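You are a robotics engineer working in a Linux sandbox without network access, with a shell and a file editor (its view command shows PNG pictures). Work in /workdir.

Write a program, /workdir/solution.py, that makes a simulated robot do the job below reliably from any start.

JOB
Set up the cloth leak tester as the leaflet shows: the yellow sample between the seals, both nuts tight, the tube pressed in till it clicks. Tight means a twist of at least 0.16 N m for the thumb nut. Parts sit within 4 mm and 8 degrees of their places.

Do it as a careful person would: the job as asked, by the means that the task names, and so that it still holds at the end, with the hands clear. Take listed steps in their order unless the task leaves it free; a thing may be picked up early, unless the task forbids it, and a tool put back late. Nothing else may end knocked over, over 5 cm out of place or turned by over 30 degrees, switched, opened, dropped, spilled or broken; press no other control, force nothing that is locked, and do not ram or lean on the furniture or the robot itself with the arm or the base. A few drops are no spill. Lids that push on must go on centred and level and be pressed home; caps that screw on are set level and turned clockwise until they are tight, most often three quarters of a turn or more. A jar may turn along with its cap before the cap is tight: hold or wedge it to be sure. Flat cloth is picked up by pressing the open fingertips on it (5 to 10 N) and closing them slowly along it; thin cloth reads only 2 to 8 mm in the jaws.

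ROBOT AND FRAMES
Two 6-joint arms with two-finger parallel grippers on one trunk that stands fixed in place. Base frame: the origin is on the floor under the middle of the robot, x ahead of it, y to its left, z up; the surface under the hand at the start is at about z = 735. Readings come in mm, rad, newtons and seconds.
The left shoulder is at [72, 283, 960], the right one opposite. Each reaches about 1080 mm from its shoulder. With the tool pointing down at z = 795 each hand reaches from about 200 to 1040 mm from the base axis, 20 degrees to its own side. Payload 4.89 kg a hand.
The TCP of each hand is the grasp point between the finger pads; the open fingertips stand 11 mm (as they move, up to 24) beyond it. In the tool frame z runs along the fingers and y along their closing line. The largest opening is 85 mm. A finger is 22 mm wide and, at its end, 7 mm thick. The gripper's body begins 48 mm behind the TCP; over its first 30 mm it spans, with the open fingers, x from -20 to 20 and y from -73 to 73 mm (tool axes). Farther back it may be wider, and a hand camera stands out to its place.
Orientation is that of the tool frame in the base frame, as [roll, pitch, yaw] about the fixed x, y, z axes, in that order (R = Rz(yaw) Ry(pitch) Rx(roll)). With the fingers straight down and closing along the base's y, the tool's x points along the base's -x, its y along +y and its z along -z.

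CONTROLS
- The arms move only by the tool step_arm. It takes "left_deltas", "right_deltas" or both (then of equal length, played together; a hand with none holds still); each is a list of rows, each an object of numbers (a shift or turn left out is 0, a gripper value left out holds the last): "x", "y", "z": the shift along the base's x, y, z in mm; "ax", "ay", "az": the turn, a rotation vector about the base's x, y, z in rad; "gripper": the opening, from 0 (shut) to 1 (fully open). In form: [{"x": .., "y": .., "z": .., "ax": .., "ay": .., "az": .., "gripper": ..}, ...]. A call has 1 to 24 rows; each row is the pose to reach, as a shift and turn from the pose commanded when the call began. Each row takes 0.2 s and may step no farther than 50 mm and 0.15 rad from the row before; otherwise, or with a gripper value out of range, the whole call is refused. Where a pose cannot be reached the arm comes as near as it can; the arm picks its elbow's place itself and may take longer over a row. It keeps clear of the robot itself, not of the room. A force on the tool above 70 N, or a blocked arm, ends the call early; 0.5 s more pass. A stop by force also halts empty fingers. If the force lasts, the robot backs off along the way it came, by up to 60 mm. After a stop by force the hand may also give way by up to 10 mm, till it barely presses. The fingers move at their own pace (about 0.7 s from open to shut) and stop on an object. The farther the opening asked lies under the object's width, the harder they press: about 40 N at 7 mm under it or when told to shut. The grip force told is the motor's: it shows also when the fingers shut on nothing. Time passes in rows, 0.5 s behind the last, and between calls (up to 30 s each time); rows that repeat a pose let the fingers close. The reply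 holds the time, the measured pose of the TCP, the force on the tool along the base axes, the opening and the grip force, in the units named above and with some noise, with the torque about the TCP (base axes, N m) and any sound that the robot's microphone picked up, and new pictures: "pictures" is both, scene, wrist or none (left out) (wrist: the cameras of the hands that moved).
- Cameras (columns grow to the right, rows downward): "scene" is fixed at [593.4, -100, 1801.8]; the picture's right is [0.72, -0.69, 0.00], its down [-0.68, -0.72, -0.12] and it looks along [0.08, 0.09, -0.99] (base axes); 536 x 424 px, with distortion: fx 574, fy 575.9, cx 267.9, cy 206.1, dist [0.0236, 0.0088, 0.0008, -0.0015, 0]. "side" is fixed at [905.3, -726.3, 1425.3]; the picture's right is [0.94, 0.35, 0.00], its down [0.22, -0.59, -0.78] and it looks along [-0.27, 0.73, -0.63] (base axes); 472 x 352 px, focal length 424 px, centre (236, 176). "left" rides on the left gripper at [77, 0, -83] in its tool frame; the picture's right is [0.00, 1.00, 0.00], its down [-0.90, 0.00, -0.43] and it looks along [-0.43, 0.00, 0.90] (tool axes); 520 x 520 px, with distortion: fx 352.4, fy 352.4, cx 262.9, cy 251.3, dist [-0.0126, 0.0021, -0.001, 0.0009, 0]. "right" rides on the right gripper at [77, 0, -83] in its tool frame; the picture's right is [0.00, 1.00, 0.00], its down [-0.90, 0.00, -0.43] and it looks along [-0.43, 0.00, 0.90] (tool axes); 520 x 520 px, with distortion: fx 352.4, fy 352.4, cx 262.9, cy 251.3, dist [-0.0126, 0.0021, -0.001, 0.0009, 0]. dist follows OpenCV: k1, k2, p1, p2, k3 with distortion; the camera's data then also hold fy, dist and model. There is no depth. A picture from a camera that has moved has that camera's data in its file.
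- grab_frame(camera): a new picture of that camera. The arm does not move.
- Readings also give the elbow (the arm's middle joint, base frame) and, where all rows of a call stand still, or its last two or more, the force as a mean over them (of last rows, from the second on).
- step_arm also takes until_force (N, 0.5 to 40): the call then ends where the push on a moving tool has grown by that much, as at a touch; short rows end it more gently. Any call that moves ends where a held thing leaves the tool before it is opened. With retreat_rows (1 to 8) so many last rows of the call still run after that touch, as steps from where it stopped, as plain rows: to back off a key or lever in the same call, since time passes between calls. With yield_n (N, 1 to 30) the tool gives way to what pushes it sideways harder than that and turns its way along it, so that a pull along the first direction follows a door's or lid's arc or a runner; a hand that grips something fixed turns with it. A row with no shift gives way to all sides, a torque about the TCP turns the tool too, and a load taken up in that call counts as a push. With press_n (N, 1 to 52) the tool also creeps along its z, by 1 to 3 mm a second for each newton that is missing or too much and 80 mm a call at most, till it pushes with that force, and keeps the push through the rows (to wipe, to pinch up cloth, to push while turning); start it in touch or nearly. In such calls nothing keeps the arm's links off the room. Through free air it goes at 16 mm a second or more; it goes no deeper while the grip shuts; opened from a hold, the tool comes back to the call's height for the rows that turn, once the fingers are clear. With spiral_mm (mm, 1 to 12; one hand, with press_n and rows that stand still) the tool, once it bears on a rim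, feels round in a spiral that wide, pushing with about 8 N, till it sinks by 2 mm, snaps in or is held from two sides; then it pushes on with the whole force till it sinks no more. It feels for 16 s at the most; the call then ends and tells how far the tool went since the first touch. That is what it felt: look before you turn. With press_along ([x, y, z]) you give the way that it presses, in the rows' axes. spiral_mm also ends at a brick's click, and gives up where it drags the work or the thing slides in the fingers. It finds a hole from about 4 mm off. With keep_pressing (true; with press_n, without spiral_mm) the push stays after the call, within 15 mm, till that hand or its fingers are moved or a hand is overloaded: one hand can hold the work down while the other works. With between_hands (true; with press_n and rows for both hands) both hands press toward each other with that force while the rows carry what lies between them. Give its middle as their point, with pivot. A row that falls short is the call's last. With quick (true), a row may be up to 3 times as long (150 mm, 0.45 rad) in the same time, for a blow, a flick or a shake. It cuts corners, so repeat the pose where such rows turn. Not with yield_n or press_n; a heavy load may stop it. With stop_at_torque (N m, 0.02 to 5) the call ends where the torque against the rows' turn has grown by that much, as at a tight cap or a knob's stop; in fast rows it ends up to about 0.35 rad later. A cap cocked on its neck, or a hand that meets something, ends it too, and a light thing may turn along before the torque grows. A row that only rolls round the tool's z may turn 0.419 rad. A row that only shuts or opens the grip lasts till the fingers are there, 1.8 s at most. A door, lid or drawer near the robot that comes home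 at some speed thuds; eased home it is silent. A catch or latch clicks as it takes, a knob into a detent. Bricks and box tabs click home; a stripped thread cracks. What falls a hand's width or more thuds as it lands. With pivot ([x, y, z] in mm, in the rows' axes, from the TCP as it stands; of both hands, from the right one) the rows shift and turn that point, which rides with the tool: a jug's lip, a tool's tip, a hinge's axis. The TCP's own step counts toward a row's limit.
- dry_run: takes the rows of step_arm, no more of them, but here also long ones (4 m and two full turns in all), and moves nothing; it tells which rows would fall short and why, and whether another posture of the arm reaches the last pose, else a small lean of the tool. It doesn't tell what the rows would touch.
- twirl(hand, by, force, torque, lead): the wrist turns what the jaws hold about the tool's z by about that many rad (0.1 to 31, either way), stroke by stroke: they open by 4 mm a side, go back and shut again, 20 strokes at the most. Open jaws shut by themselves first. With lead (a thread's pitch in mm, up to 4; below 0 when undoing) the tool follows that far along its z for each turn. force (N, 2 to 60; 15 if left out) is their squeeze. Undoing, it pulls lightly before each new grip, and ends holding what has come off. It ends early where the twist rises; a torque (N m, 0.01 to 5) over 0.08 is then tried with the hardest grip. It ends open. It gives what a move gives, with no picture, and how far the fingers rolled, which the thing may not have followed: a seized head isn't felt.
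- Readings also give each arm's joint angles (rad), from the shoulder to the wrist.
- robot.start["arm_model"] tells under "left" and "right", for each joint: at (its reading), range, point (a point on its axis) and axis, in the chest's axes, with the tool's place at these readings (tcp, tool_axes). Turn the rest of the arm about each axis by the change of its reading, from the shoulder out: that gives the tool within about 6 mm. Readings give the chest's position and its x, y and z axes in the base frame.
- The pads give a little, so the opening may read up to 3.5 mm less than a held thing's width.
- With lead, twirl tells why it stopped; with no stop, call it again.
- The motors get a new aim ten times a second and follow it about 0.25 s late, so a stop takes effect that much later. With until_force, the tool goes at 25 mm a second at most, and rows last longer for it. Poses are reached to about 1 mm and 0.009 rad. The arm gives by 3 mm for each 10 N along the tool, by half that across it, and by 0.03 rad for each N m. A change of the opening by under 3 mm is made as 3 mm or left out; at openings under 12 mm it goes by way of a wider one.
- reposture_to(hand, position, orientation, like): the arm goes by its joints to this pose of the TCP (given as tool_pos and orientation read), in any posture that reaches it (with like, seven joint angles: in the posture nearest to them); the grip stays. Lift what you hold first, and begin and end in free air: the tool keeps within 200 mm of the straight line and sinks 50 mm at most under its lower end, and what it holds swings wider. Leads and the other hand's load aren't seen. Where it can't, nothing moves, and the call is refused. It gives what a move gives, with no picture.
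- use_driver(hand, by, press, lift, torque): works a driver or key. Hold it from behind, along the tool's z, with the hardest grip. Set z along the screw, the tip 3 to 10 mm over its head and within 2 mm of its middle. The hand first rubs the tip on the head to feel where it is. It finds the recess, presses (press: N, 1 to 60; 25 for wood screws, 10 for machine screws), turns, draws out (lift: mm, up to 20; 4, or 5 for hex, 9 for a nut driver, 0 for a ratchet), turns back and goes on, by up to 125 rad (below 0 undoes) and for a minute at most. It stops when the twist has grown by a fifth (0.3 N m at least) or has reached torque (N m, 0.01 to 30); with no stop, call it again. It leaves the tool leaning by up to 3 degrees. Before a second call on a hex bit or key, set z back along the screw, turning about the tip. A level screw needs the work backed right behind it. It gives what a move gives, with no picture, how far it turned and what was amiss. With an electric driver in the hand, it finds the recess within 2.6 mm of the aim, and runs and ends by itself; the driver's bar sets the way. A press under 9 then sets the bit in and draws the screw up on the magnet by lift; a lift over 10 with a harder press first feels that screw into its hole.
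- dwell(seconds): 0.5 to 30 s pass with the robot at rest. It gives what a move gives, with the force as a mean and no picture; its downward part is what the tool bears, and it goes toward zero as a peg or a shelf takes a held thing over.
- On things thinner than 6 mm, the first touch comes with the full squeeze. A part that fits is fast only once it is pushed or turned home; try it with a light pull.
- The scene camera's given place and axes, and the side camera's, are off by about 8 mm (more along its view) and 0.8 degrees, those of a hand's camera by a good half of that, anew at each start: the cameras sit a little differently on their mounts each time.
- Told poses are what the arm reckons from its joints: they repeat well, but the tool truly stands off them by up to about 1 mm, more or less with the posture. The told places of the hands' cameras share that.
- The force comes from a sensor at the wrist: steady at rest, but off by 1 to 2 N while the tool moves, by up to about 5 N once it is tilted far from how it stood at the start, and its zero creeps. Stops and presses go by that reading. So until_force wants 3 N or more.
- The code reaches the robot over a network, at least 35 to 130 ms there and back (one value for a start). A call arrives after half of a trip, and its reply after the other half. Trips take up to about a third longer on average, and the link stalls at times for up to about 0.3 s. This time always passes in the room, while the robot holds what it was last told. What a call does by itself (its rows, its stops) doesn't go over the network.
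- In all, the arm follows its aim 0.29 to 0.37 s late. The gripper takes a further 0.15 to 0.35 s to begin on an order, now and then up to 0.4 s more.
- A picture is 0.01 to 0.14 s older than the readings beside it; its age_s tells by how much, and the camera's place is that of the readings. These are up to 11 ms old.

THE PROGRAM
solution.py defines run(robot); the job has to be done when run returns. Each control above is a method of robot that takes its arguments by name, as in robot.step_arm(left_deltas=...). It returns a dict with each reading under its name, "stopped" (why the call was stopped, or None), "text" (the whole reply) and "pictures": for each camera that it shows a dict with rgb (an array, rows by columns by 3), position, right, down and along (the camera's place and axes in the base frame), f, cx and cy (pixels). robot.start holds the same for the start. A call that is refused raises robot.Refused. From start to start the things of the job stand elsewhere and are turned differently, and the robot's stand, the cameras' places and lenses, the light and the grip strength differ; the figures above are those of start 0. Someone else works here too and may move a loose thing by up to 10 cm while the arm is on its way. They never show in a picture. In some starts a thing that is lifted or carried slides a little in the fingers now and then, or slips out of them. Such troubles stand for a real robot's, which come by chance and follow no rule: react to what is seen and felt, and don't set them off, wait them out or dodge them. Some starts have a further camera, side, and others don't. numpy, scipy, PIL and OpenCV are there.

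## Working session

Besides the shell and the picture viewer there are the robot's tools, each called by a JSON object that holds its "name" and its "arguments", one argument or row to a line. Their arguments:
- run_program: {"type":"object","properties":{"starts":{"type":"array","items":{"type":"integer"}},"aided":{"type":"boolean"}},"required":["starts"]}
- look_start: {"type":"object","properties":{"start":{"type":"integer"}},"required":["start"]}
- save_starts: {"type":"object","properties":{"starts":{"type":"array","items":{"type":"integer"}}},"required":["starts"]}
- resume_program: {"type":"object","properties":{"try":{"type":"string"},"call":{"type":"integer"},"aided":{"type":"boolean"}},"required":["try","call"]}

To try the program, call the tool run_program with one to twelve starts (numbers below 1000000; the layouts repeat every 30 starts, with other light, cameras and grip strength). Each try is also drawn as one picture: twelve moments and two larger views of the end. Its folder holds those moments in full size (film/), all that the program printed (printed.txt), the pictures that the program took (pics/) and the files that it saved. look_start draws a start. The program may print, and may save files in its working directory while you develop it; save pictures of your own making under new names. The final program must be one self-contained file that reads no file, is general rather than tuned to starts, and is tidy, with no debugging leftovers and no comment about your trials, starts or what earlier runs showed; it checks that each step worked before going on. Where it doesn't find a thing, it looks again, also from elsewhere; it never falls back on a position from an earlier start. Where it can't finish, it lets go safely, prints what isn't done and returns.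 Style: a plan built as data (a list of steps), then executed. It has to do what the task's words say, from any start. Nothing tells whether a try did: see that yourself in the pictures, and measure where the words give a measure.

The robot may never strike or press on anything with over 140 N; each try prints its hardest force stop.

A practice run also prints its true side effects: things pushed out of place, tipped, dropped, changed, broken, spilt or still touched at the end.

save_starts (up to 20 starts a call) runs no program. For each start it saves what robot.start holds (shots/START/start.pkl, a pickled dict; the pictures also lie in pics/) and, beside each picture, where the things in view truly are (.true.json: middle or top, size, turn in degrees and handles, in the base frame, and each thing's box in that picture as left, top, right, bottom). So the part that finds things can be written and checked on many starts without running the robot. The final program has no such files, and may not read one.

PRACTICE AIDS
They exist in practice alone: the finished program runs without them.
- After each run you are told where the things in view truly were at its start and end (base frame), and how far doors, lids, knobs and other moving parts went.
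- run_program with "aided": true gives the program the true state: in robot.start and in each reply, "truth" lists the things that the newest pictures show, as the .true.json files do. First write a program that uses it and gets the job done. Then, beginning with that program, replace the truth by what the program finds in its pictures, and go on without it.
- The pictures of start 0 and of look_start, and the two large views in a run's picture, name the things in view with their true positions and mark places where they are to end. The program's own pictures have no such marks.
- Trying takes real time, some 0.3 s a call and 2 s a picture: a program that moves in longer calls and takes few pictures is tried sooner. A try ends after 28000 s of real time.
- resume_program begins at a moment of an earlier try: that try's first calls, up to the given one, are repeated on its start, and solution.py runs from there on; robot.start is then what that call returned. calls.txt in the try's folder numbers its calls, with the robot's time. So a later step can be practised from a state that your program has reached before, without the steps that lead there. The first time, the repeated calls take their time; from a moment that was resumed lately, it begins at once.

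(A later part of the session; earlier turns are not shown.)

```bash
cd /workdir && cat src/80_run.py; cat harness.py; cat build.py; cat edit.py
```

```text
ATTEMPTS = 6
PITCH = 1.25            # of the rods' thread
TIGHT = 0.27            # N m to which the nuts are turned; the job asks for 0.16
PUSHES = (22, 36, 50)   # N with which the tube is pressed, until it clicks
STRAIGHT_DOWN = [0, 0, -1]


class Job:
    """Carries out the plan with the right arm; the left one is parked out of the way."""

    def __init__(self, robot):
        self.robot, self.world = robot, World()
        self.arm, self.idle = Arm(robot, "right", self.world), Arm(robot, "left", self.world)
        self.seated = {}    # the step that put each part in, and how far above its seat it is
        self.lost = set()   # parts that are not where they were last seen

    # ---- finding things

    def facing(self, yaw=0, tilt=0):
        return pointing(turn_of(self.world.board[:3, :3])[2] + PI / 2 + yaw, tilt)

    def pictures(self, outlooks):
        """Views of targets, each from a distance and a side; those that cannot be taken are left out."""
        views = []
        for target, distance, yaw, tilt in outlooks:
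            joints = self.arm.outlook(target, distance, self.facing(yaw, tilt))
            if joints is not None:
                self.arm.travel(joints, FULL_OPENING)
                views.append(self.arm.look())
        if not views:
            raise Trouble("the camera cannot be brought to look there")
        return views

    def survey(self, number):
        """Views of the whole table, from other places each time."""
        spot = self.world.spot
        if number % 2 == 0:
            return self.pictures([(spot(x, 0), 480, 0, 0.1 * number) for x in (-360, -120, 120, 360)])
        places = [(x, -90) for x in (450, 225, 0, -225, -450)] + [(x, 130) for x in (-450, -225, 0, 225, 450)]
        return self.pictures([(spot(x, y), 350, number * PI / 2, 0) for x, y in places])

    def get_bearings(self, attempt):
        """Finds the board, the way the hand camera sits, and the parts."""
        world = self.world
        scenes = [View(self.robot.start["pictures"]["scene"])]
        if attempt:
            self.arm.travel(TUCKED)
            scenes.append(View(self.robot.grab_frame(camera="scene")["pictures"]["scene"]))
        world.board[:] = find_board(scenes, BOARD_TOP)
        self.idle.travel(PARKED)
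        views = self.survey(attempt)
        base = world.search("base", BASE, views, world.spot(0, 20), 60)
        if not base:
            raise Trouble("the tester's base was not found")
        world.things["base"] = base
        sides = (0, 0.45), (PI / 2, 0), (0, -0.45), (-PI / 2, 0), (3, 0)
        close = self.pictures([(base.middle - 20 * Z, 280, yaw + attempt, tilt) for yaw, tilt in sides])
        world.things["base"] = calibrate(base, views + close, self.arm.mount)
        world.board[:] = world.base.pose @ inverse(BASE_ON_BOARD)
        shapes = {step.part: step.shape for step in PLAN}
        for name in sorted(shapes, key=lambda name: -shapes[name].half.prod()):
            thing = world.find(name, shapes[name], views)
            if thing:
                world.things[name] = thing

    def take_stock(self, attempt):
        """Looks again for the parts that are missing or in doubt."""
        for step in PLAN:
            if step.part not in self.world.things or self.world.things[step.part].match < SURE + 0.08:
                self.locate(step)

    def look_closely(self, step, around, radius, side=0):
        """The part, if it shows near a point from three sides. It may also be caught on the way to its seat."""
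        world = self.world
        around = np.r_[around[:2], world.ground(around[None], step.part)[0] + 15]
        views = self.pictures([(around, 200 + radius, side + yaw, tilt) for yaw, tilt in ((0, 0.2), (1.9, 0), (-1.9, 0))])
        guesses = [world.find(step.part, step.shape, views, around, radius)]
        if step.host in world.things and norm(self.seat(step)[:2, 3] - around[:2]) < radius:
            shifts = grid(span(3, 1), span(3, 1), np.arange(0, step.depth + 6))
            caught = seek(Thing(step.part, step.shape, self.seat(step)), views, shifts, SEATED, world.others(step.part))
            guesses.append(world.refine(caught, views))
        thing = best_of(guesses)
        return thing if thing and thing.match > SURE else None

    def locate(self, step):
        """Looks for a part round where it was last, then all over the table."""
        last = self.world.things.pop(step.part, None)
        thing, shun = last and self.look_closely(step, last.middle, 130), []
        for number in range(3):
            views = [] if thing else self.survey(number)
            for _ in range(0 if thing else 2):
                guess = None if thing else self.world.find(step.part, step.shape, views, shun=shun)
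                if guess:
                    thing = self.look_closely(step, guess.middle, 50, number)
                    shun.append(guess.middle)
        if not thing:
            raise Trouble(f"the {step.part} is nowhere to be seen")
        self.world.things[step.part] = thing
        self.lost.discard(step.part)

    def follow(self, name, view):
        """Brings a part and its neighbours up to date from a picture; any of them may have been moved."""
        world = self.world
        old = world.things[name]
        thing = world.refine(old, [view])
        if thing.match < GOOD:
            thing = best_of([thing, world.find(name, old.shape, [view], old.middle, 120)])
        if thing.match < SURE:
            self.lost.add(name)
            raise Trouble(f"the {name} is not where it was")
        world.things[name] = thing
        for other in world.others(name):
            if other.name not in ("base", *self.seated) and norm(other.middle - thing.middle) < 200:
                if fit(other, [view], RESTING, world.others(other.name)).match < SURE:
                    moved = world.search(other.name, other.shape, [view], thing.middle, 90)
                    if moved and moved.match > GOOD and norm(moved.middle - other.middle) < 120:
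                        world.things[other.name] = moved

    # ---- the tester as it grows

    def seat(self, step):
        return self.world.things[step.host].pose @ frame(step.seat)

    def height(self, step, thing):
        """How far the part is above its seat, and how far it is off to the side or out of true there."""
        pose = inverse(self.seat(step)) @ thing.pose
        middle = carry(pose, [thing.shape.middle])[0] - thing.shape.middle
        return middle[2], norm(middle[:2]) + 40 * thing.at(pose).tilt

    def sight_host(self, step, view):
        """Brings the tester up to date from a picture, so that the seat is known as this view has it."""
        world, arm = self.world, self.arm
        for name in dict.fromkeys(["base", step.host]):
            old = world.things[name]
            others = [other for other in world.others(name) if other.name != step.part]
            others += [arm.held if arm.load else world.things[step.part]]
            seen = fit(old, [view], (1, 1, 0.5, 0.0005, 0.0005, 0.003), others, reaches=(3, 2.5, 2, 2))
            if seen.match < GOOD:
                sought = seek(old, [view], grid(span(8, 0.5), span(8, 0.5), [0]), (1, 1, 0.5, 0.0005, 0.0005, 0.02), others)
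                seen = sought if sought.match > seen.match + 0.1 else seen
            if seen.match > SURE:
                world.things[name] = seen
            for part, (earlier, height) in self.seated.items() if name == "base" else ():
                world.things[part].pose = self.seat(earlier) @ frame(height * Z)

    def sight_seated(self, step, views):
        """The part as it shows at its seat, or a little above it."""
        thing = Thing(step.part, step.shape, self.seat(step))
        shifts = grid([0], [0], np.arange(-1, max(step.slack, 3) + 1, 0.5))
        return seek(thing, views, shifts, SEATED, self.world.others(step.part), reaches=(3, 2.5, 2, 2))

    def is_seated(self, step, thing):
        height, offset = self.height(step, thing)
        return -3 < height < step.slack and offset < 4

    def verify(self, step):
        """Looks whether the part sits where it should; from elsewhere too, if the first look leaves doubt."""
        views = [self.arm.look()]
        self.sight_host(step, views[0])
        thing = self.sight_seated(step, views)
        if thing.match < SURE + 0.08 or not self.is_seated(step, thing):
            views = self.pictures([(thing.middle, 200, yaw, 0.2) for yaw in (0, 1.9, -1.9)])
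            thing = self.sight_seated(step, views)
        if thing.match < SURE - 0.05 or not self.is_seated(step, thing):
            self.seated.pop(step.part, None)
            self.lost.add(step.part)
            raise Trouble(f"the {step.part} does not sit where it should")
        height = self.height(step, thing)[0] if step.slack > 4 else 0
        self.seated[step.part] = step, height
        self.world.things[step.part] = thing.at(self.seat(step) @ frame(height * Z))

    # ---- handling

    def aims(self, step, thing):
        """Where the part may be taken, best first: to its seat, or to a rest from which to take it anew."""
        yield alike(step.shape, self.seat(step)), max(step.depth + 10, 40)
        for tilt in sorted((0, *step.shape.fallen)):
            if tilt == 0 or 0.5 < tilt < thing.tilt - 0.5 or self.arm.load and tilt > 0.5:
                yield self.world.free_rests(step.shape, tilt, self.world.spot(0, -100)), 40

    def pick_up(self, step):
        world, arm = self.world, self.arm
        for attempt in range(5):
            thing = world.things[step.part]
            plans = (plan_grasp(arm, thing, goals, rise) for goals, rise in self.aims(step, thing))
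            hold, way = next((plan for plan in plans if plan[0]), (None, None))
            if not hold:
                self.lost.add(step.part)
                raise Trouble(f"there is no way to take the {step.part}")
            distance, angle = apart(arm.pose, way.lane[-1])
            if attempt and distance < 12 and angle < 0.15:
                break
            arm.travel(way.lane[-1], FULL_OPENING)
            self.follow(step.part, arm.look())
        else:
            raise Trouble(f"the {step.part} does not stay in one place")
        if arm.play(through([arm.pose, *way.lane[::-1]], 4.5), way.opening, until_force=8):
            raise Trouble(f"the fingers met something on their way to the {step.part}")
        thing = fit(thing.at(way.pose), [arm.look()], (2, 2, 0.6, 0.004, 0.004, 0.03), world.others(step.part))
        if thing.match < SURE - 0.1:
            raise Trouble(f"the {step.part} is not between the fingers")
        if apart(arm.pose, thing.pose @ hold.tool)[0] > 0.7:
            arm.glide(thing.pose @ hold.tool, 2)
        offset = (inverse(thing.pose @ hold.tool) @ arm.pose)[:3, 3] * (1, 0, 1)
        arm.rest(step.shape.grip[0] - step.shape.squeeze)
        if abs(arm.read("width") - step.shape.held_width) > 4.5 or not arm.is_gripping:
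            raise Trouble(f"the fingers did not get the {step.part}")
        arm.load = thing.at(inverse(hold.tool @ frame(offset)))
        stopped = arm.play(through([arm.pose, *way.lane[1:]], 8))
        if stopped or not arm.is_gripping:
            raise Trouble(f"the {step.part} did not come along")

    def sight_load(self, view):
        """Brings the pose of the part in the fingers up to date. Tells whether the picture shows it there."""
        arm, shape = self.arm, self.arm.load.shape
        widths = arm.read("width") - np.array([1, 0.2, 1.8]) if shape.squash else [shape.grip[0]]
        squashes = [np.diag([1, width / shape.grip[0], 1, 1]) for width in widths]
        shapes = [arm.held.at(arm.held.pose @ squash) for squash in squashes]
        axes, others = arm.pose[:3, :3], self.world.others(arm.load.name)
        guesses = [fit(held, [view], (1, 0.3, 0.4, 0.004, 0.015, 0.004), others, axes, (3, 2.5, 2, 2)) for held in shapes]
        if best_of(guesses).match < GOOD:
            pivot = arm.pose @ frame((fingertip(arm.opening) - 8) * Z)
            swings = pivot @ spun(Y, span(0.6, 0.05)) @ inverse(pivot)
            shifts = grid(span(16, 0.8), [0], span(16, 0.8)) @ axes.T
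            scores = np.array([scan(arm.held.at(swung), [view], shifts) for swung in swings @ shapes[0].pose])
            swing, shift = np.unravel_index(scores.argmax(), scores.shape)
            slid = [fit(held.at(shifted(swings[swing] @ held.pose, shifts[shift])), [view],
                        (2, 0.3, 2, 0.004, 0.05, 0.02), others, axes) for held in shapes]
            guesses = slid if best_of(slid).match > best_of(guesses).match + 0.08 else guesses
        best = best_of(guesses)
        if best.match > SURE - 0.1:
            arm.load = best.at(inverse(arm.pose) @ best.pose @ inverse(squashes[guesses.index(best)]))
        return best.match > SURE - 0.1

    def lower(self, start, gap, slow_from):
        """Goes straight down from `gap` above a seat until the part touches; slowly where it is likely to."""
        heights = [gap]
        while heights[-1] > -6:
            heights.append(heights[-1] - (1.2 if heights[-1] < 7 or heights[-1] > slow_from else 4))
        self.arm.play(shifted(start, np.outer(np.array(heights[1:]) - gap, Z)), until_force=6)
        if not self.arm.is_gripping:
            raise Trouble(f"the {self.arm.load.name} left the fingers")

    def insert(self, step, way):
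        """Lines the part up over its seat and feels it down; round about where it is caught on an edge."""
        arm, turn_in_seat = self.arm, inverse(self.seat(step)) @ way.pose
        view = arm.look()
        if not self.sight_load(view):
            self.set_down(step, anywhere=True)
            raise Trouble(f"the {step.part} does not show in the fingers")
        self.sight_host(step, view)
        start = shifted(self.seat(step) @ turn_in_seat @ inverse(arm.load.pose), (step.depth + 3) * Z)
        distance, angle = apart(shifted(way.lane[0], (step.depth + 3) * Z), start)
        if distance > 5 or angle > 0.06:
            return False
        arm.glide(start, 4)
        for attempt in range(4):
            self.lower(arm.pose, self.height(step, arm.held)[0], step.depth - 18)
            if not -2 < self.height(step, arm.held)[0] < step.slack - 0.5:
                self.sight_load(arm.look())
            if self.height(step, arm.held)[0] < step.slack - 0.5:
                return True
            if self.height(step, arm.held)[1] > 5 or attempt == 3:
                break
            arm.rest(press_n=9, spiral_mm=2 + attempt, press_along=STRAIGHT_DOWN)
        raise Trouble(f"the {step.part} does not go down to its seat")

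    def let_go(self, way):
        arm = self.arm
        self.world.things[arm.load.name], arm.load = arm.held, None
        arm.rest(way.opening)
        if arm.rise(way.lane[-1][2, 3] - way.lane[0][2, 3]):
            raise Trouble("the hand did not come free")

    def set_down(self, step, anywhere=False):
        """Puts the part down on a free place of the board."""
        arm = self.arm
        aims = list(self.aims(step, arm.load))[1:]
        way = next(filter(None, (best_way(arm, arm.load, goals, inverse(arm.load.pose), rise) for goals, rise in aims)), None)
        if not way:
            raise Trouble(f"there is no place to put the {step.part} down")
        arm.travel(way.lane[-1])
        self.lower(arm.pose, arm.pose[2, 3] - way.lane[0][2, 3], 0 if anywhere else FAR)
        self.let_go(way)

    # ---- the steps

    def put(self, step):
        """Brings the part to its seat, by way of other places and holds where that is needed."""
        world, arm = self.world, self.arm
        for _ in range(8):
            if not arm.load:
                if step.part in self.lost or step.part not in world.things:
                    self.locate(step)
                if self.is_seated(step, world.things[step.part]):
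                    return self.verify(step)
                self.pick_up(step)
            goals, rise = next(self.aims(step, arm.load))
            way = best_way(arm, arm.load, goals, inverse(arm.load.pose), rise)
            if not way:
                self.set_down(step)
                continue
            arm.travel(way.lane[-1])
            if self.insert(step, way):
                self.let_go(way)
                return self.verify(step)
        raise Trouble(f"no hold on the {step.part} gets it to its seat")

    def tighten(self, step):
        """Runs the nut down its rod until it takes the twist, looking after each go how far it has come."""
        world, arm = self.world, self.arm
        nut, hold = world.things[step.part], holds(step.shape)[0]
        way = best_way(arm, nut, alike(nut.shape, nut.pose), hold.tool, 30)
        if not way:
            raise Trouble(f"the hand cannot get over the {step.part}")
        arm.travel(way.lane[-1], way.opening)
        loose = replace(step, slack=step.depth)
        stopped = None
        for _ in range(7):
            view = arm.look()
            self.sight_host(step, view)
            nut = self.sight_seated(loose, [view])
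            height = self.height(step, nut)[0] if nut.match > SURE else self.seated[step.part][1]
            self.seated[step.part] = step, height
            if stopped:
                break
            centred = self.seat(step)[:3, 3] + (max(height, 0) + hold.tool[2, 3]) * Z
            upright = frame(centred, swing(arm.pose[:3, 2], -Z) @ arm.pose[:3, :3])
            if arm.play(through([arm.pose, upright], 3), until_force=8):
                raise Trouble(f"the fingers met something on their way to the {step.part}")
            turns = np.clip(height / PITCH + 1, 1, 4.9)
            stopped = arm.command("twirl", hand=arm.side, by=float(2 * PI * turns), force=15, torque=TIGHT, lead=PITCH)["stopped"]
        arm.rise(40)
        if not stopped or "twist" not in stopped or height > step.slack:
            raise Trouble(f"the {step.part} did not come tight")
        self.verify(step)

    def press(self, step):
        """Presses on the tube's rim with the fingertips, harder each time, until it clicks."""
        world, arm, opening = self.world, self.arm, 14
        yaws, tilts = grid(np.radians(np.arange(0, 360, 15)), span(0.5, 0.1)).T
        tools = pointing(yaws, tilts)
        tips = np.c_[11 * np.sign(tilts), 0 * tilts, np.full(len(tilts), fingertip(opening))]
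        tools = tools @ frame(-tips)
        rim = world.things[step.part].pose @ frame(step.shape.height * Z)
        ways = lanes(shifted(tools, rim[:3, 3]), 15)
        costs = arm.rate(ways, [opening], world.obstacles(step.part)) + 3 * np.abs(tilts)
        if costs.min() == np.inf:
            raise Trouble(f"the hand cannot get over the {step.part}")
        arm.travel(ways[costs.argmin(), -1], opening)
        tube = fit(world.things[step.part], [arm.look()], (1, 1, 0.5, 0.02, 0.02, 0.01), world.others(step.part))
        rim = tube.pose @ frame(step.shape.height * Z) if tube.match > SURE else rim
        touch = shifted(tools[costs.argmin()], rim[:3, 3])
        arm.glide(shifted(touch, 4 * Z), 4)
        if not arm.play(through([arm.pose, shifted(touch, -5 * Z)], 1), until_force=5):
            raise Trouble(f"the fingers missed the {step.part}")
        for push in PUSHES:
            if not self.has_clicked():
                arm.rest(rows=8, press_n=push, press_along=STRAIGHT_DOWN)
        arm.rise(35)
        arm.rest(FULL_OPENING)
        if not self.has_clicked():
            raise Trouble(f"the {step.part} did not click")
        self.verify(step)

    def has_clicked(self):
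        return any("snap" in sound or "click" in sound for sound in self.arm.sounds)

    def recover(self):
        """Gets the hand up and clear, with its part if it still has it."""
        arm = self.arm
        arm.rest()
        if arm.load and not arm.is_gripping:
            self.lost.add(arm.load.name)
            self.world.things[arm.load.name], arm.load = arm.held, None
        if not arm.load and arm.is_gripping:
            arm.rest(arm.opening + 20)
        if arm.pose[2, 3] < self.world.board[2, 3] + 330:
            arm.rise(125)

    def persist(self, action):
        """Tries an action until it works."""
        for attempt in range(ATTEMPTS):
            try:
                return action(attempt)
            except Trouble as trouble:
                print(f"{trouble}; {'trying again' if attempt < ATTEMPTS - 1 else 'giving up'}")
                self.recover()
        raise Trouble("too many attempts have failed")

    def carry_out(self, step):
        if step.action == "put":
            self.arm.sounds.clear()
        self.persist(lambda attempt: getattr(self, step.action)(step))

    def withdraw(self, step):
        """Puts down what is still in the fingers and takes the hand away from the work."""
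        if self.arm.load:
            self.set_down(step, anywhere=True)
        self.arm.travel(TUCKED, FULL_OPENING)


def run(robot):
    job, left = Job(robot), list(PLAN)
    try:
        job.persist(job.get_bearings)
        job.persist(job.take_stock)
        while left:
            job.carry_out(left[0])
            left.pop(0)
    except Trouble:
        print("Not done:", ", ".join(f"{step.action} the {step.part}" for step in left))
    try:
        job.persist(lambda attempt: job.withdraw((left or PLAN)[0]))
    except Trouble:
        print("Not done: taking the hand clear")
"""dev logging around the robot"""
import sys, pickle, re, time, json, traceback
import numpy as np
import core
from core import *
np.set_printoptions(suppress=True,linewidth=220,precision=2)
LOG=None; T0=time.time()
def log(*a):
    global LOG
    if LOG is None: LOG=open('log.txt','a')
    print(*a,file=LOG,flush=True)
STD=('t:','left_','right_','chest','right joints allow','left joints allow','stopped')
def short(t):
    return re.sub(r'; the commanded pose.*','',t).replace('stopped in ','').replace(' (right hand)','').replace('the force on the tool changed by as much as was asked','force')
class Spy:
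    def __init__(s,robot):
        s.r=robot; s.start=robot.start; s.Refused=robot.Refused; s.last=robot.start; s.n=0; s.job=None; s.truth=robot.start.get('truth')
    def __getattr__(s,name):
        fn=getattr(s.r,name)
        def call(**k):
            s.n+=1
            try: rep=fn(**k)
            except s.r.Refused as e:
                log(s.n,name,'REFUSED',e); raise
            if rep.get('truth'): s.truth=rep['truth']
            if 'right_tool_pos' not in rep: log(s.n,name); return rep
            p0=np.array(s.last['right_tool_pos']); p=np.array(rep['right_tool_pos'])
            rows=k.get('right_deltas'); opt={a:b for a,b in k.items() if 'deltas' not in a}
            d=np.array([rows[-1][a] for a in 'xyz']) if rows else np.zeros(3)
            g=rows[-1].get('gripper') if rows else None
            extra=' | '.join(l for l in rep['text'].split('\n') if l and not l.startswith(STD))
            log(f"{s.n} t{rep['t']:.0f} w{time.time()-T0:.0f}",name if name!='step_arm' else f'{len(rows or [])}r',opt or '','' if g is None else f'g{g*85:.0f}','d',d.round(1),'err',(p-p0-d).round(1),'z',p[2],'F',np.array(rep['right_wrist_force']),'w',rep['right_width'],rep['right_grasp_force'],('STOP '+short(rep['stopped'])) if rep['stopped'] else '',extra[:400])
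            s.last=rep
            return rep
        return call
def board_xyz(job,p): return carry(inverse(job.world.board),[p])[0].round(1)
def wrap(cls,name,after):
    old=getattr(cls,name)
    def new(*a,**k):
        r=old(*a,**k); after(r,*a,**k); return r
    setattr(cls,name,new)
def install(robot):
    spy=Spy(robot); shots=[]
    def looked(v,arm):
        shots.append(1)
        pickle.dump(dict(pic=v.picture,pose=arm.pose,opening=arm.opening,mount=arm.mount.copy(),board=arm.world.board.copy(),
            things={n:t.pose.copy() for n,t in arm.world.things.items() if t},load=arm.load and (arm.load.name,arm.load.pose.copy()),truth=spy.truth,seated={n:(PLAN.index(x[0]) if x[0] in PLAN else None,x[1]) for n,x in spy.job.seated.items()}),open(f'v{spy.n:03d}.pkl','wb'))
    wrap(Arm,'look',looked)
    oldfit=core.fit; depth=[0]
    def fit_(thing,views,doubt,*a,**k):
        r=oldfit(thing,views,doubt,*a,**k)
        caller=sys._getframe(1).f_code.co_name
        if caller in('<listcomp>','<genexpr>','seek'): caller=sys._getframe(2).f_code.co_name
        if caller not in('seek','refine','calibrate','follow','<listcomp>'):
            Rt=spy.job.arm.pose[:3,:3]
            log(f'   fit[{caller}]',thing.name,'%.2f'%r.match,'tool d',((r.middle-thing.middle)@Rt).round(2),'deg',np.degrees(turn_of(r.pose[:3,:3]@thing.pose[:3,:3].T)@Rt).round(1))
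        return r
    core.fit=fit_
    for name in ('carry_out','locate','set_down','recover','look_closely'):
        def deco(old,name):
            def new(self,*a,**k):
                log('=====' if name=='carry_out' else '  --',name,*[getattr(x,'action','')+' '+x.part for x in a if hasattr(x,'part')]); return old(self,*a,**k)
            return new
        setattr(Job,name,deco(getattr(Job,name),name))
    wrap(Job,'get_bearings',lambda r,j,*a:log('board',j.world.board[:3,3],'mount',j.arm.mount[:3,3],' '.join(f'{n}:{t.match:.2f}' for n,t in j.world.things.items())))
    wrap(Job,'follow',lambda r,j,n,v:log('   follow',n,'%.2f'%j.world.things[n].match,j.world.things[n].middle,'tilt %.0f'%np.degrees(j.world.things[n].tilt)))
    wrap(Job,'look_closely',lambda r,*a:log('   found',r and (round(r.match,2),r.middle,'tilt %.0f'%np.degrees(r.tilt))))
    wrap(Job,'sight_seated',lambda r,j,s,v:log('   seated',s.part,'%.2f'%r.match,np.round(j.height(s,r),1)))
    wrap(Job,'lower',lambda r,j,*a:log('   lowered to',(inverse(j.world.base.pose)@j.arm.held.pose)[:3,3]))
    oldinit=Job.__init__
    def init(self,robot): oldinit(self,robot); spy.job=self
    Job.__init__=init
    def say(*a): print(f't{spy.last["t"]:.0f}',*a); log('!!!',*a)
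    core.print=say
    return spy

def restore(robot,path):
    """a job with the state saved at a look"""
    spy=install(robot); job=spy.job=Job(spy); d=pickle.load(open(path,'rb')); W=job.world
    W.board[:]=d['board']; job.arm.mount[:]=d['mount']; shapes={s.part:s.shape for s in PLAN}; shapes['base']=BASE
    for n,p in d['things'].items(): W.things[n]=Thing(n,shapes[n],p)
    job.seated={n:(PLAN[x[0]],x[1]) for n,x in d.get('seated',{}).items()}
    if d['load']: job.arm.load=Thing(d['load'][0],shapes[d['load'][0]],d['load'][1])
    return job
def resume(robot,run,call):
    import devutil
    if 'arm_model' not in robot.start:
        s=devutil.start(int(run.split('start')[1])); robot.start['arm_model']=s['arm_model']; robot.start.setdefault('chest position',s['chest position'])
    return restore(robot,f'/workdir/runs/{run}/v{call:03d}.pkl')
import glob,sys
src=''.join(open(f).read() for f in sorted(glob.glob('/workdir/src/[0-9]*.py')))
open('/workdir/core.py','w').write(src.rstrip('\n')+'\n')
def sub(path,a,b):
    path='/workdir/src/'+path
    s=open(path).read(); assert s.count(a)==1,(path,a,s.count(a)); open(path,'w').write(s.replace(a,b))
def between(path,a,b,new):
    """replace from the start of a up to the start of b"""
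    path='/workdir/src/'+path
    s=open(path).read(); assert s.count(a)==1,(path,a,s.count(a)); i=s.index(a); j=s.index(b,i+1) if b else len(s)
    open(path,'w').write(s[:i]+new+s[j:])
```

```bash
cd /workdir && cat src/30_body.py src/50_world.py src/60_arm.py
```

```text
# -------------------------------------------------------------------------------- the robot's body

FULL_OPENING = 85
DOWN = frame(rotation=np.diag([-1, 1, -1]))
CAMERA = frame((77, 0, -83), np.array([[0, 1, 0], [-0.9024, 0, -0.431], [-0.431, 0, 0.9024]]).T)
PADS = Shape(
    [block(11, 3.3, -26, 11, y=side * 45.9) for side in (-1, 1)],
    [line(np.multiply(a, (1, side, 1)), np.multiply(b, (1, side, 1))) for side in (-1, 1) for a, b in (
        ((11, 42.6, 11), (11, 49.2, 11)), ((11, 42.6, 11), (-11, 42.6, 11)), ((11, 42.6, 11), (11, 42.6, -26)),
        ((11, 49.2, 11), (11, 49.2, -26)), ((-11, 42.6, 11), (-11, 42.6, -26)), ((11, 42.6, -26), (-11, 42.6, -26)))],
    (), ("any", np.array([(12, 46, 0), (12, -46, 0)])))


def fingertip(opening):
    """How far the fingertips stand beyond the TCP: the fingers swing forward as they shut."""
    return 11 + 0.95 * (np.sqrt(57.15 ** 2 - (opening / 2 - 4.9) ** 2) - 43)


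@lru_cache(maxsize=None)
def finger_shape(opening):
    """The fingers as the hand camera sees them, drawn a little large."""
    inner, tip = opening / 2, fingertip(opening)
    layers = [(12, -0.5, 9, 37, -1.5), (10, 4, 17, 30, 6), (14, 4, 32, 60, 24), (21, -4, 45, 100, 42)]
    return Shape([block(half, (outside - inside) / 2, tip - back, tip - front, y=side * (inner + (inside + outside) / 2))
                  for half, inside, outside, back, front in layers for side in (-1, 1)])


@lru_cache(maxsize=None)
def hand_balls(opening):
    """Balls (x, y, z, radius) in the tool frame that stand for the fingers, the gripper and its camera."""
    inner, tip = opening / 2, fingertip(opening)
    finger = [(x, inner + y, tip - back, 0) for x in (-11, -4, 4, 11) for y in (0, 7) for back in (0, 8)]
    finger += [(x, inner, tip - back, 0) for x in (-11, 0, 11) for back in (16, 26, 36)]
    finger += [(x, inner + y, tip - back, r) for x in (-5, 5)
               for y, back, r in ((7, 17, 6), (10, 27, 8), (17, 38, 10), (22, 52, 11))]
    finger += [(x, y, z, r) for x in (-10, 10) for y, z, r in
               ((inner + 3, tip - 52, 9), (inner / 2 + 9, -52, 9), (24, -62, 12), (42, -66, 12))]
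    finger += [(0, 46 + inner / 4, -66, 17)]
    body = [(x, 0, -60, 12) for x in (-10, 0, 10)] + [(0, y, -102, 38) for y in (-12, 12)]
    body += [(0, 0, z, 43) for z in (-130, -165, -200)] + [(0, 0, -245, 60), (50, 0, -105, 16), (82, 0, -94, 30)]
    return np.array(finger + [(x, -y, z, r) for x, y, z, r in finger] + body, float)


class Linkage:
    """The kinematics of an arm, elbow up. The left arm is the mirror image of the right one."""

    def __init__(self, model, chest):
        points, axes = np.array(model["point"]) + chest, np.array(model["axis"])
        self.mirror = np.diag([1, np.sign(axes[0][2]), 1, 1])
        self.origin = points[0] * np.diag(self.mirror)[:3]
        self.upper = norm(np.cross(points[3] - points[0], axes[1]))
        self.fore = norm(np.cross(points[4] - points[3], axes[1]))
        self.aside = abs((points[5] - points[0]) @ axes[1])
        self.wrist = norm(np.cross(points[6] - points[5], axes[6]))
        self.tool = abs((np.array(model["tcp"]) + chest - points[5]) @ axes[6])
        self.low, self.high = np.delete(np.array(model["range"]), 2, 0).T
        self.low = np.maximum(self.low + 0.08, (-2, -FAR, 0.25, -FAR, 0.45, -FAR))
        self.high = np.minimum(self.high - 0.08, (2, FAR, FAR, FAR, PI - 0.45, FAR))

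    def joints(self, poses):
        """The joint angles for a stack of tool poses, and whether each is within easy reach."""
        poses = self.mirror @ poses @ self.mirror
        x, y, z = (poses[:, :3, 3] - self.tool * poses[:, :3, 2] - self.origin).T
        out = np.sqrt(np.maximum(x * x + y * y - self.aside ** 2, 1))
        pan = np.arctan2(y, x) - np.arctan2(self.aside, out)
        hand = (spun(Z, -pan) @ poses @ DOWN)[:, :3, :3]
        pitch, lean = np.arctan2(hand[:, 0, 2], hand[:, 2, 2]), np.arcsin(np.clip(-hand[:, 1, 2], -1, 1))
        roll = np.arctan2(hand[:, 1, 0], hand[:, 1, 1])
        out, z = out - self.wrist * np.cos(pitch), z + self.wrist * np.sin(pitch)
        stretch = (out * out + z * z - self.upper ** 2 - self.fore ** 2) / (2 * self.upper * self.fore)
        elbow = np.arccos(np.clip(stretch, -1, 1))
        lift = np.arctan2(out, z) - np.arctan2(self.fore * np.sin(elbow), self.upper + self.fore * np.cos(elbow))
        joints = np.c_[pan, lift, elbow, lift + elbow - pitch, PI / 2 - lean, -roll]
        return joints, ((joints > self.low) & (joints < self.high)).all(1)

    def forward(self, joints):
        """The tool poses for a stack of joint angles, and balls that stand for the arm's links."""
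        pan, lift, elbow, bend, lean, roll = joints.T
        plane = frame(self.origin) @ spun(Z, pan)
        upper = plane @ spun(Y, lift) @ frame(self.upper * Z)
        fore = upper @ spun(Y, elbow) @ frame(self.fore * Z)
        wrist = fore @ spun(Y, -bend) @ frame(self.aside * Y)
        tool = wrist @ frame(self.wrist * X) @ spun(X, PI / 2 - lean) @ spun(Z, -roll) @ DOWN @ frame(self.tool * Z)
        links = [(upper, [(0, -137, -back, 62) for back in (0, 100, 200, 300)] + [(0, 0, 0, 68)]),
                 (fore, [(0, 0, -back, 45) for back in (70, 140, 210, 280)] + [(0, -12, 0, 52)]),
                 (wrist, [(0, -65, 0, 45), (-12, 0, 0, 52), (45, 0, 0, 45)])]
        centres = np.concatenate([carry(self.mirror @ link, np.array(balls)[:, :3]) for link, balls in links], 1)
        return self.mirror @ tool @ self.mirror, centres, np.array([b[3] for _, balls in links for b in balls])


# ------------------------------------------------------------------------- what is where, as known

# How far a pose may be off before it is fitted: three shifts and three turns.
RESTING = (4, 4, 0.6, 0.006, 0.006, 0.1)
LEANING = (5, 5, 5, 0.25, 0.25, 0.25)
SEATED = (1.5, 1.5, 1, 0.004, 0.004, 0.01)
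TILTS = grid(span(0.6, 0.2), span(0.6, 0.2), [0])


class World:
    """The furniture and the last seen poses of the base and the parts."""

    def __init__(self):
        self.board = np.eye(4)
        self.things = {}

    @property
    def base(self):
        return self.things["base"]

    def others(self, name=None):
        return [thing for thing in self.things.values() if thing.name != name]

    def obstacles(self, name=None):
        fixtures = [Thing("furniture", FURNITURE, self.board), Thing("holders", HOLDERS, self.board),
                    Thing("leaflet", LEAFLET, self.board @ LEAFLET_ON_BOARD), Thing("trunk", TRUNK, np.eye(4))]
        return fixtures + self.others(name)

    def spot(self, x, y, z=0):
        return carry(self.board, [(x, y, z)])[0]

    def ground(self, points, name=None):
        """The height of the table, the board or the plate that lies under each of the points."""
        heights = np.full(len(points), self.board[2, 3] - BOARD_THICK)
        for thing in self.obstacles(name)[:1] + [thing for thing in self.others(name) if not thing.shape.round]:
            _, _, z, half_x, half_y, half_z = thing.shape.solids[0, :6]
            over = (np.abs(carry(inverse(thing.pose), points)[:, :2]) < (half_x, half_y)).all(1)
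            heights[over] = np.maximum(heights[over], thing.pose[2, 3] + z + half_z)
        return heights

    def room(self, points, name=None):
        """How much bare board there is round each of the points, as seen from above."""
        local = carry(inverse(self.board), points) * (1, 1, 0) + 12 * Z
        to_edge = (BOARD_HALF + 25 - np.abs(local[..., :2])).min(-1)
        return np.min([to_edge] + [thing.distance(carry(self.board, local)) for thing in self.obstacles(name)[1:]], 0)

    def is_possible(self, thing):
        """Whether the thing would be over the table and clear of all else that is known."""
        furniture, _, *obstacles = self.obstacles(thing.name)
        points = np.vstack([carry(thing.pose, thing.shape.hull), thing.middle])
        under = np.r_[thing.middle[:2], self.board[2, 3] - 3 * BOARD_THICK]
        return furniture.distance(under[None])[0] < -5 and all(
            other.distance(points).min() > -3.5 and norm(other.middle - thing.middle) > 4 for other in obstacles)

    def exposure(self, thing, views):
        """The largest share of the thing that a view shows against the table, and not against its own colour."""
        furniture, _, leaflet = self.obstacles()[:3]
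        masks = [leaflet] + [other for other in self.others(thing.name) if other.shape.paint[0] == thing.shape.paint[0]]
        shares = [0]
        for view in views:
            points = view.paint(thing)
            if len(points):
                beyond = points + 400 * unit(points - view.eye)
                shares.append((view.shows(beyond, masks) & furniture.hides(beyond, view.eye)).mean())
        return max(shares)

    def refine(self, thing, views):
        """The thing fitted as it rests; or leaning on something, where that suits the pictures better."""
        others = self.others(thing.name)
        resting = seek(thing, views, grid(span(7, 0.7), span(7, 0.7), [0]), RESTING, others)
        guesses = [fit(resting, views, LEANING, others, reaches=(8, 6, 5, 4, 3, 2.5, 2, 2))]
        if max(resting.match, guesses[0].match) < GOOD:
            guesses.append(seek(thing, views, grid(span(9, 1.5), span(9, 1.5), span(10, 2)), LEANING, others, turns=TILTS))
        leaning = best_of(guesses)
        return leaning if leaning.match > resting.match + 0.07 else resting

    def rests(self, shape, tilts, turns):
        """Poses in which the shape rests at these tilts, with its middle over the origin."""
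        for tilt, share in product(tilts, np.arange(turns) / turns):
            level = tilt in (0, PI)
            if share == 0 or not (level and shape.round):
                yaw = share * (PI if level or shape.reversible else 2 * PI)
                pose = frame(rotation=self.board[:3, :3]) @ spun(Z, yaw) @ spun(Y, tilt) @ frame(-shape.middle)
                yield shifted(pose, -carry(pose, shape.hull)[:, 2].min() * Z)

    def search(self, name, shape, views, around=None, radius=0, any_way=False, shun=(), tile=60):
        """Looks for a thing all over the table, or round a point. Gives the best guess, if there is one."""
        middle = self.spot(0, 0) if around is None else around
        pitch = np.clip(1.5 * min(norm(view.eye - middle) / view.lens[0, 0] for view in views), 1, 2.2)
        tiles = carry(self.board, grid(span(600, tile), 50 + span(270, tile), [0]))
        tiles = [spot + grid(*[np.arange(-tile / 2, tile / 2, pitch)] * 2, [0]) for spot in tiles]
        if around is not None:
            tiles = [places[norm(places[:, :2] - around[:2]) < radius] for places in tiles]
        tiles = [np.c_[places[:, :2], self.ground(places, name)] for places in tiles if len(places)]
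        guesses = []
        rests = self.rests(shape, (0,) + shape.fallen, 24) if any_way else self.rests(shape, [0], 1)
        for rest, lift, places in product(rests, (0, RAIL_HEIGHT) if shape.flat else (0,), tiles):
            thing = Thing(name, shape, shifted(rest, places[0] + lift * Z))
            score = scan(thing, views, places - places[0])
            guesses.append((score.max(), thing.at(shifted(thing.pose, places[score.argmax()] - places[0]))))
        chosen = []
        for score, thing in sorted(guesses, key=lambda guess: -guess[0])[:200]:
            rivals = sum(norm(other.middle - thing.middle) < 25 for other in chosen)
            if (score > 0.12 and len(chosen) < 8 and rivals < 3 and all(norm(thing.middle - place) > 25 for place in shun)
                    and self.is_possible(thing) and self.exposure(thing, views) > 0.3):
                chosen.append(thing)
        chosen = list(filter(self.is_possible, (self.refine(thing, views) for thing in chosen)))
        for thing in chosen:
            thing.match *= min(1, self.exposure(thing, views) / 0.6)
        return best_of(chosen)

    def find(self, name, shape, views, around=None, radius=0, shun=()):
        """The best guess at the thing, upright or fallen, if there is one worth the name."""
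        thing = self.search(name, shape, views, around, radius, shun=shun)
        if thing and thing.match < 0.8:
            thing = best_of([thing, self.search(name, shape, views, thing.middle, 45, True, shun)])
        if not thing or thing.match < SURE + 0.08 and (thing.match < MAYBE or shape is not TUBE):
            thing = best_of([thing, self.search(name, shape, views, around, radius, True, shun)])
        return thing if thing and thing.match > MAYBE else None

    def free_rests(self, thing, rest):
        """Poses in which the thing can be put down, resting so, on bare board in front of the tester."""
        spots = carry(self.board, grid(span(360, 30), np.arange(-120, 91, 30), [0]))
        room = self.room(spots, thing.name) - norm(thing.shape.half)
        spots = spots[np.argsort(norm(spots - self.spot(0, -80)) - 12 * np.minimum(room, 45))[:3]]
        turned = spun(Z, np.radians(np.arange(0, 360, 30))) @ rest
        return np.concatenate([shifted(turned, spot) for spot in spots])

# ------------------------------------------------------------------------------------------ motion

TUCKED = np.array([0, -0.5, 1.9, 1.4, PI / 2, 0])
PARKED = np.array([-1.75, -0.1, 0.95, 0.85, PI / 2, 0])
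HEADROOM = 165      # the empty hand stays this high over the board, clear even of what was moved unseen
LOW_CARRY = 50      # a part is carried this low where the way is clear, so that it cannot fall far


def pointing(yaw, tilt=0):
    """Fingers down and leaning by `tilt` toward the heading `yaw`, with the camera behind them."""
    return spun(Z, yaw) @ spun(Y, -tilt) @ DOWN


def apart(a, b):
    """The distance and the angle between two poses."""
    return norm(a[..., :3, 3] - b[..., :3, 3]), norm(turn_of(a[..., :3, :3] @ np.swapaxes(b[..., :3, :3], -1, -2)))


def blend(start, end, shares):
    shares = np.asarray(shares)[:, None]
    rotation = turn(shares * turn_of(end[:3, :3] @ start[:3, :3].T)) @ start[:3, :3]
    return frame(start[:3, 3] + shares * (end[:3, 3] - start[:3, 3]), rotation)


def eased(length):
    """Shares of a way of so many full rows, with gentle first and last rows."""
    speeds = np.ones(int(np.ceil(length)) + 2)
    speeds[[0, -2, -1]] = 0.5, 0.5, 0.2
    speeds = np.r_[speeds, [0.15]]
    return np.cumsum(speeds) / speeds.sum()


def through(poses, pace):
    """Rows that lead from the first pose through the others, by at most `pace` mm a row."""
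    legs = []
    for start, end in zip(poses, poses[1:]):
        distance, angle = apart(start, end)
        count = max(int(np.ceil(max(distance / pace, angle / 0.05) - 0.05)), 1)
        legs.append(blend(start, end, np.arange(1, count + 1) / count))
    return np.concatenate(legs)


class Arm:
    """One arm with its gripper and camera. Every move starts from the pose that was last measured."""

    def __init__(self, robot, side, world):
        self.robot, self.side, self.world = robot, side, world
        self.reply = robot.start
        self.linkage = Linkage(robot.start["arm_model"][side], np.array(robot.start["chest position"]))
        self.mount = np.eye(4)
        self.load = None        # the thing in the fingers, with its pose in the tool frame
        self.sounds = []
        _, (centres,), radii = self.linkage.forward(PARKED[None])
        balls = [*zip(centres, radii + 30), (np.diag(self.linkage.mirror)[:3] * self.linkage.origin, 130)]
        self.neighbour = Thing("parked arm", Shape([barrel(r, z - r, z + r, x=x, y=-y) for (x, y, z), r in balls]), np.eye(4))

    def read(self, name):
        return np.array(self.reply[f"{self.side}_{name}"], float)

    @property
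    def pose(self):
        return frame(self.read("tool_pos"), Rotation.from_euler("xyz", self.read("orientation")).as_matrix())

    @property
    def joints(self):
        return np.delete(self.read("joint angles"), 2)

    @property
    def opening(self):
        return int(np.clip(np.round(self.read("width")), 0, FULL_OPENING))

    @property
    def held(self):
        return self.load.at(self.pose @ self.load.pose)

    @property
    def is_gripping(self):
        return self.read("grasp_force") > 2

    def command(self, control, **arguments):
        try:
            self.reply = getattr(self.robot, control)(**arguments)
        except self.robot.Refused as refusal:
            raise Trouble(f"{control} was refused: {refusal}") from refusal
        self.sounds += [line for line in self.reply["text"].splitlines() if line.startswith("heard")]
        if self.load and not self.is_gripping:
            raise Trouble(f"the {self.load.name} left the fingers")
        return self.reply

    def rows(self, poses, opening=None):
        here, rows = self.pose, []
        for pose in poses:
            change = np.r_[pose[:3, 3] - here[:3, 3], turn_of(pose[:3, :3] @ here[:3, :3].T)]
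            rows.append(dict(zip(("x", "y", "z", "ax", "ay", "az"), map(float, change))))
            if opening is not None:
                rows[-1]["gripper"] = float(np.clip(opening / FULL_OPENING, 0, 1))
        return {f"{self.side}_deltas": rows}

    def play(self, poses, opening=None, **options):
        """Runs through the poses. Tells why it stopped early, if it did."""
        for part in np.array_split(poses, -(-len(poses) // 24)):
            if self.command("step_arm", **self.rows(part, opening), **options)["stopped"]:
                return self.reply["stopped"]
            if "press_n" not in options and apart(self.pose, part[-1])[0] > 9:
                return "the arm fell short"
        return None

    def glide(self, pose, pace=25, opening=None, **options):
        """Goes straight to the pose, by at most `pace` mm a row. Tells why it stopped early, if it did."""
        distance, angle = apart(self.pose, pose)
        return self.play(blend(self.pose, pose, eased(max(distance / pace, angle / 0.1))), opening, **options)

    def rest(self, opening=None, rows=3, **options):
        """Stands still, so that the arm settles and the fingers get to their opening."""
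        return self.play([self.pose] * rows, opening, **options)

    def rise(self, height):
        """Goes straight up by that much, or as far as the arm reaches."""
        poses = shifted(self.pose, np.outer(np.linspace(0, height, 13), Z))
        return self.glide(poses[max(np.append(self.linkage.joints(poses)[1], False).argmin() - 1, 0)], 10)

    def look(self):
        self.rest(rows=1, pictures="wrist")
        fingers = Thing("fingers", finger_shape(self.opening), self.pose)
        return View(self.reply["pictures"][self.side], self.world.board, self.mount, self.pose, fingers)

    def gaps(self, joints, opening, obstacles, load=None, reach=30):
        """For each row of joint angles, the gaps from the balls of arm, hand and load to the obstacles."""
        tools, centres, radii = self.linkage.forward(joints)
        balls = hand_balls(int(opening))
        if load is not None:
            hull = carry(load.pose, load.shape.hull)
            balls = np.vstack([balls, np.c_[hull, np.zeros(len(hull))]])
        centres, radii = np.concatenate([centres, carry(tools, balls[:, :3])], 1), np.r_[radii, balls[:, 3]]
        gaps = np.full(centres.shape[:2], float(reach))
        radii = np.broadcast_to(radii, gaps.shape)
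        for thing in [*obstacles, self.neighbour]:
            near = thing.is_near(centres, radii + reach)
            gaps[near] = np.minimum(gaps[near], thing.distance(centres[near]) - radii[near])
        return gaps, radii[0]

    def rate(self, lanes, openings, obstacles):
        """What it costs to lead the hand along each lane of poses; infinite where that cannot be done."""
        joints, within = self.linkage.joints(lanes.reshape(-1, 4, 4))
        joints, costs = joints.reshape(len(lanes), -1, 6), np.full(len(lanes), np.inf)
        able = within.reshape(len(lanes), -1).all(1) & (np.ptp(joints, axis=1).max(1) < 1)
        if able.any():
            joints = joints[able]
            strain = np.maximum(0.6 - joints[..., 2].min(1), 0) + np.maximum(np.abs(joints[:, 0, 5]) - 2.6, 0) / 2
            strain += 0.9 * angle_between(lanes[able, 0, :3, 2], -Z) ** 3
            costs[able] = strain + 0.03 * np.abs(joints[:, -1] - self.joints).max(1)
            for opening, stops in zip(openings, (joints, joints[:, :1])):
                gaps, radii = self.gaps(stops.reshape(-1, 6), opening, obstacles, reach=16)
                gaps = gaps.reshape(len(joints), -1, len(radii)).min(1)
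                crowding = np.exp(-np.maximum(gaps, 0) / np.where(radii > 0, 5, 1.5))
                costs[able] += np.where(gaps.min(1) > 0.5, 0.15 * crowding.max(1) + 0.002 * crowding.sum(1), np.inf)
        return costs

    def climb(self, joints, height):
        """Joint angles that lead straight up until hand and load are that high, drawn in as the reach demands."""
        pose = self.linkage.forward(joints[None])[0][0]
        points = hand_balls(0)[:, :3]
        if self.load:
            points = np.vstack([points, carry(self.load.pose, self.load.shape.hull)])
        inward = unit((np.diag(self.linkage.mirror)[:3] * self.linkage.origin - pose[:3, 3]) * (1, 1, 0))
        steps = [joints]
        for up in np.linspace(0, max(height - carry(pose, points)[:, 2].min(), 0), 7)[1:]:
            choices, within = self.linkage.joints(shifted(pose, up * Z + np.outer(np.arange(0, 300, 5), inward)))
            steps += list(choices[within & (np.abs(choices[:, 5] - joints[5]) < 1)][:1])
        return steps

    def route(self, goal, opening):
        """Joint angles, close together, that lead to the goal over whatever is or may be on the table."""
        start, board = self.linkage.joints(self.pose[None])[0][0], self.world.board[2, 3]
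        heights = board + np.arange(LOW_CARRY if self.load else HEADROOM, 480, 30)
        tucks = [TUCKED + end * (1, 0, 0, 0, 0, 1) for end in (start, goal)]
        routes = [[start, goal]] if apart(*self.linkage.forward(np.array([start, goal]))[0])[0] < 60 else []
        routes += [self.climb(start, height) + self.climb(goal, height)[::-1] for height in heights]
        routes += [self.climb(start, board + 270) + tucks + self.climb(goal, board + 270)[::-1]]
        obstacles = self.world.obstacles(self.load and self.load.name)
        best = (-FAR, None)
        for route in routes:
            path = np.vstack([np.linspace(a, b, 2 + int(np.abs(a - b).max() / 0.015)) for a, b in zip(route, route[1:])])
            gaps = self.gaps(path, opening, obstacles, self.load)[0].min(1)
            gone = np.r_[0, np.cumsum(np.abs(np.diff(path, axis=0)).max(1))]
            wanted = np.minimum(22, np.minimum(gaps[0] - 2 + 40 * gone, gaps[-1] - 2 + 40 * (gone[-1] - gone)))
            if (gaps - wanted).min() >= 0:
                return path
            if gaps.min() > min(3, gaps[0] - 2, gaps[-1] - 2):
                best = max(best, ((gaps - wanted).min(), path), key=lambda pair: pair[0])
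        if best[1] is None:
            raise Trouble("there is no clear way for the arm")
        return best[1]

    def travel(self, goal, opening=None):
        """Goes through free air to a tool pose or to joint angles."""
        if goal.ndim == 2:
            (goal,), (within,) = self.linkage.joints(goal[None])
            if not within:
                raise Trouble("a pose is out of reach")
        path = self.route(goal, max(self.opening, opening or 0))
        poses = self.linkage.forward(path)[0]
        distances, angles = apart(poses[1:], poses[:-1])
        lengths = np.r_[0, np.cumsum(np.maximum(distances / (20 if self.load else 42), angles / 0.125) + 1e-9)]
        path = np.stack([np.interp(eased(lengths[-1]) * lengths[-1], lengths, joint) for joint in path.T], 1)
        stopped = self.play(self.linkage.forward(path)[0], opening)
        if stopped:
            raise Trouble(f"the arm was stopped on its way: {stopped}")

    def convey(self, goal):
        """Carries the load to a tool pose: as far as it can low and over bare board, and only then up and in."""
        start, end = self.held.middle, self.load.at(goal @ self.load.pose).middle
        low = self.world.board[2, 3] + LOW_CARRY - carry(goal @ self.load.pose, self.load.shape.hull)[:, 2].min()
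        shifts = grid(span(150, 30), span(150, 30), [min(low, 0)])
        corners, risk = [start, end + shifts, end + shifts * (1, 1, 0), end], 0
        for a, b, weight in zip(corners, corners[1:], (1, 2, 2)):
            room = self.world.room(np.linspace(a + 0 * b, b + 0 * a, 20), self.load.name) - self.load.shape.half[1]
            risk = risk + weight * norm(b - a) * (1 + 5 * np.clip(1.3 - room / 35, 0, 1).mean(0))
        gates, within = self.linkage.joints(shifted(goal, shifts))
        within &= self.gaps(gates, self.opening, self.world.obstacles(self.load.name), self.load)[0].min(1) > 22
        best = np.where(within, risk, np.inf).argmin()
        if within[best] and norm(end - start) > 130 and norm(shifts[best]) > 40:
            self.travel(gates[best])
        self.travel(goal)

    def outlook(self, target, distance, wish):
        """Joint angles at which the camera looks at the target, turned as nearly as wished as it can be."""
        tools = pointing(*grid(np.radians(np.arange(0, 360, 10)), np.radians(np.arange(-40, 51, 5))).T)
        tools[:, :3, 3] = target - carry(tools @ CAMERA, [distance * unit(np.array([0, -0.15, 1]))])[:, 0]
        joints, within = self.linkage.joints(tools)
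        costs = apart(tools, wish)[1] + 0.02 * np.abs(joints - self.joints).max(1)
        choices = joints[[i for i in np.argsort(costs) if within[i]][:200]]
        if len(choices):
            choices = choices[self.gaps(choices, FULL_OPENING, self.world.obstacles())[0].min(1) > 25]
        return choices[0] if len(choices) else None
```

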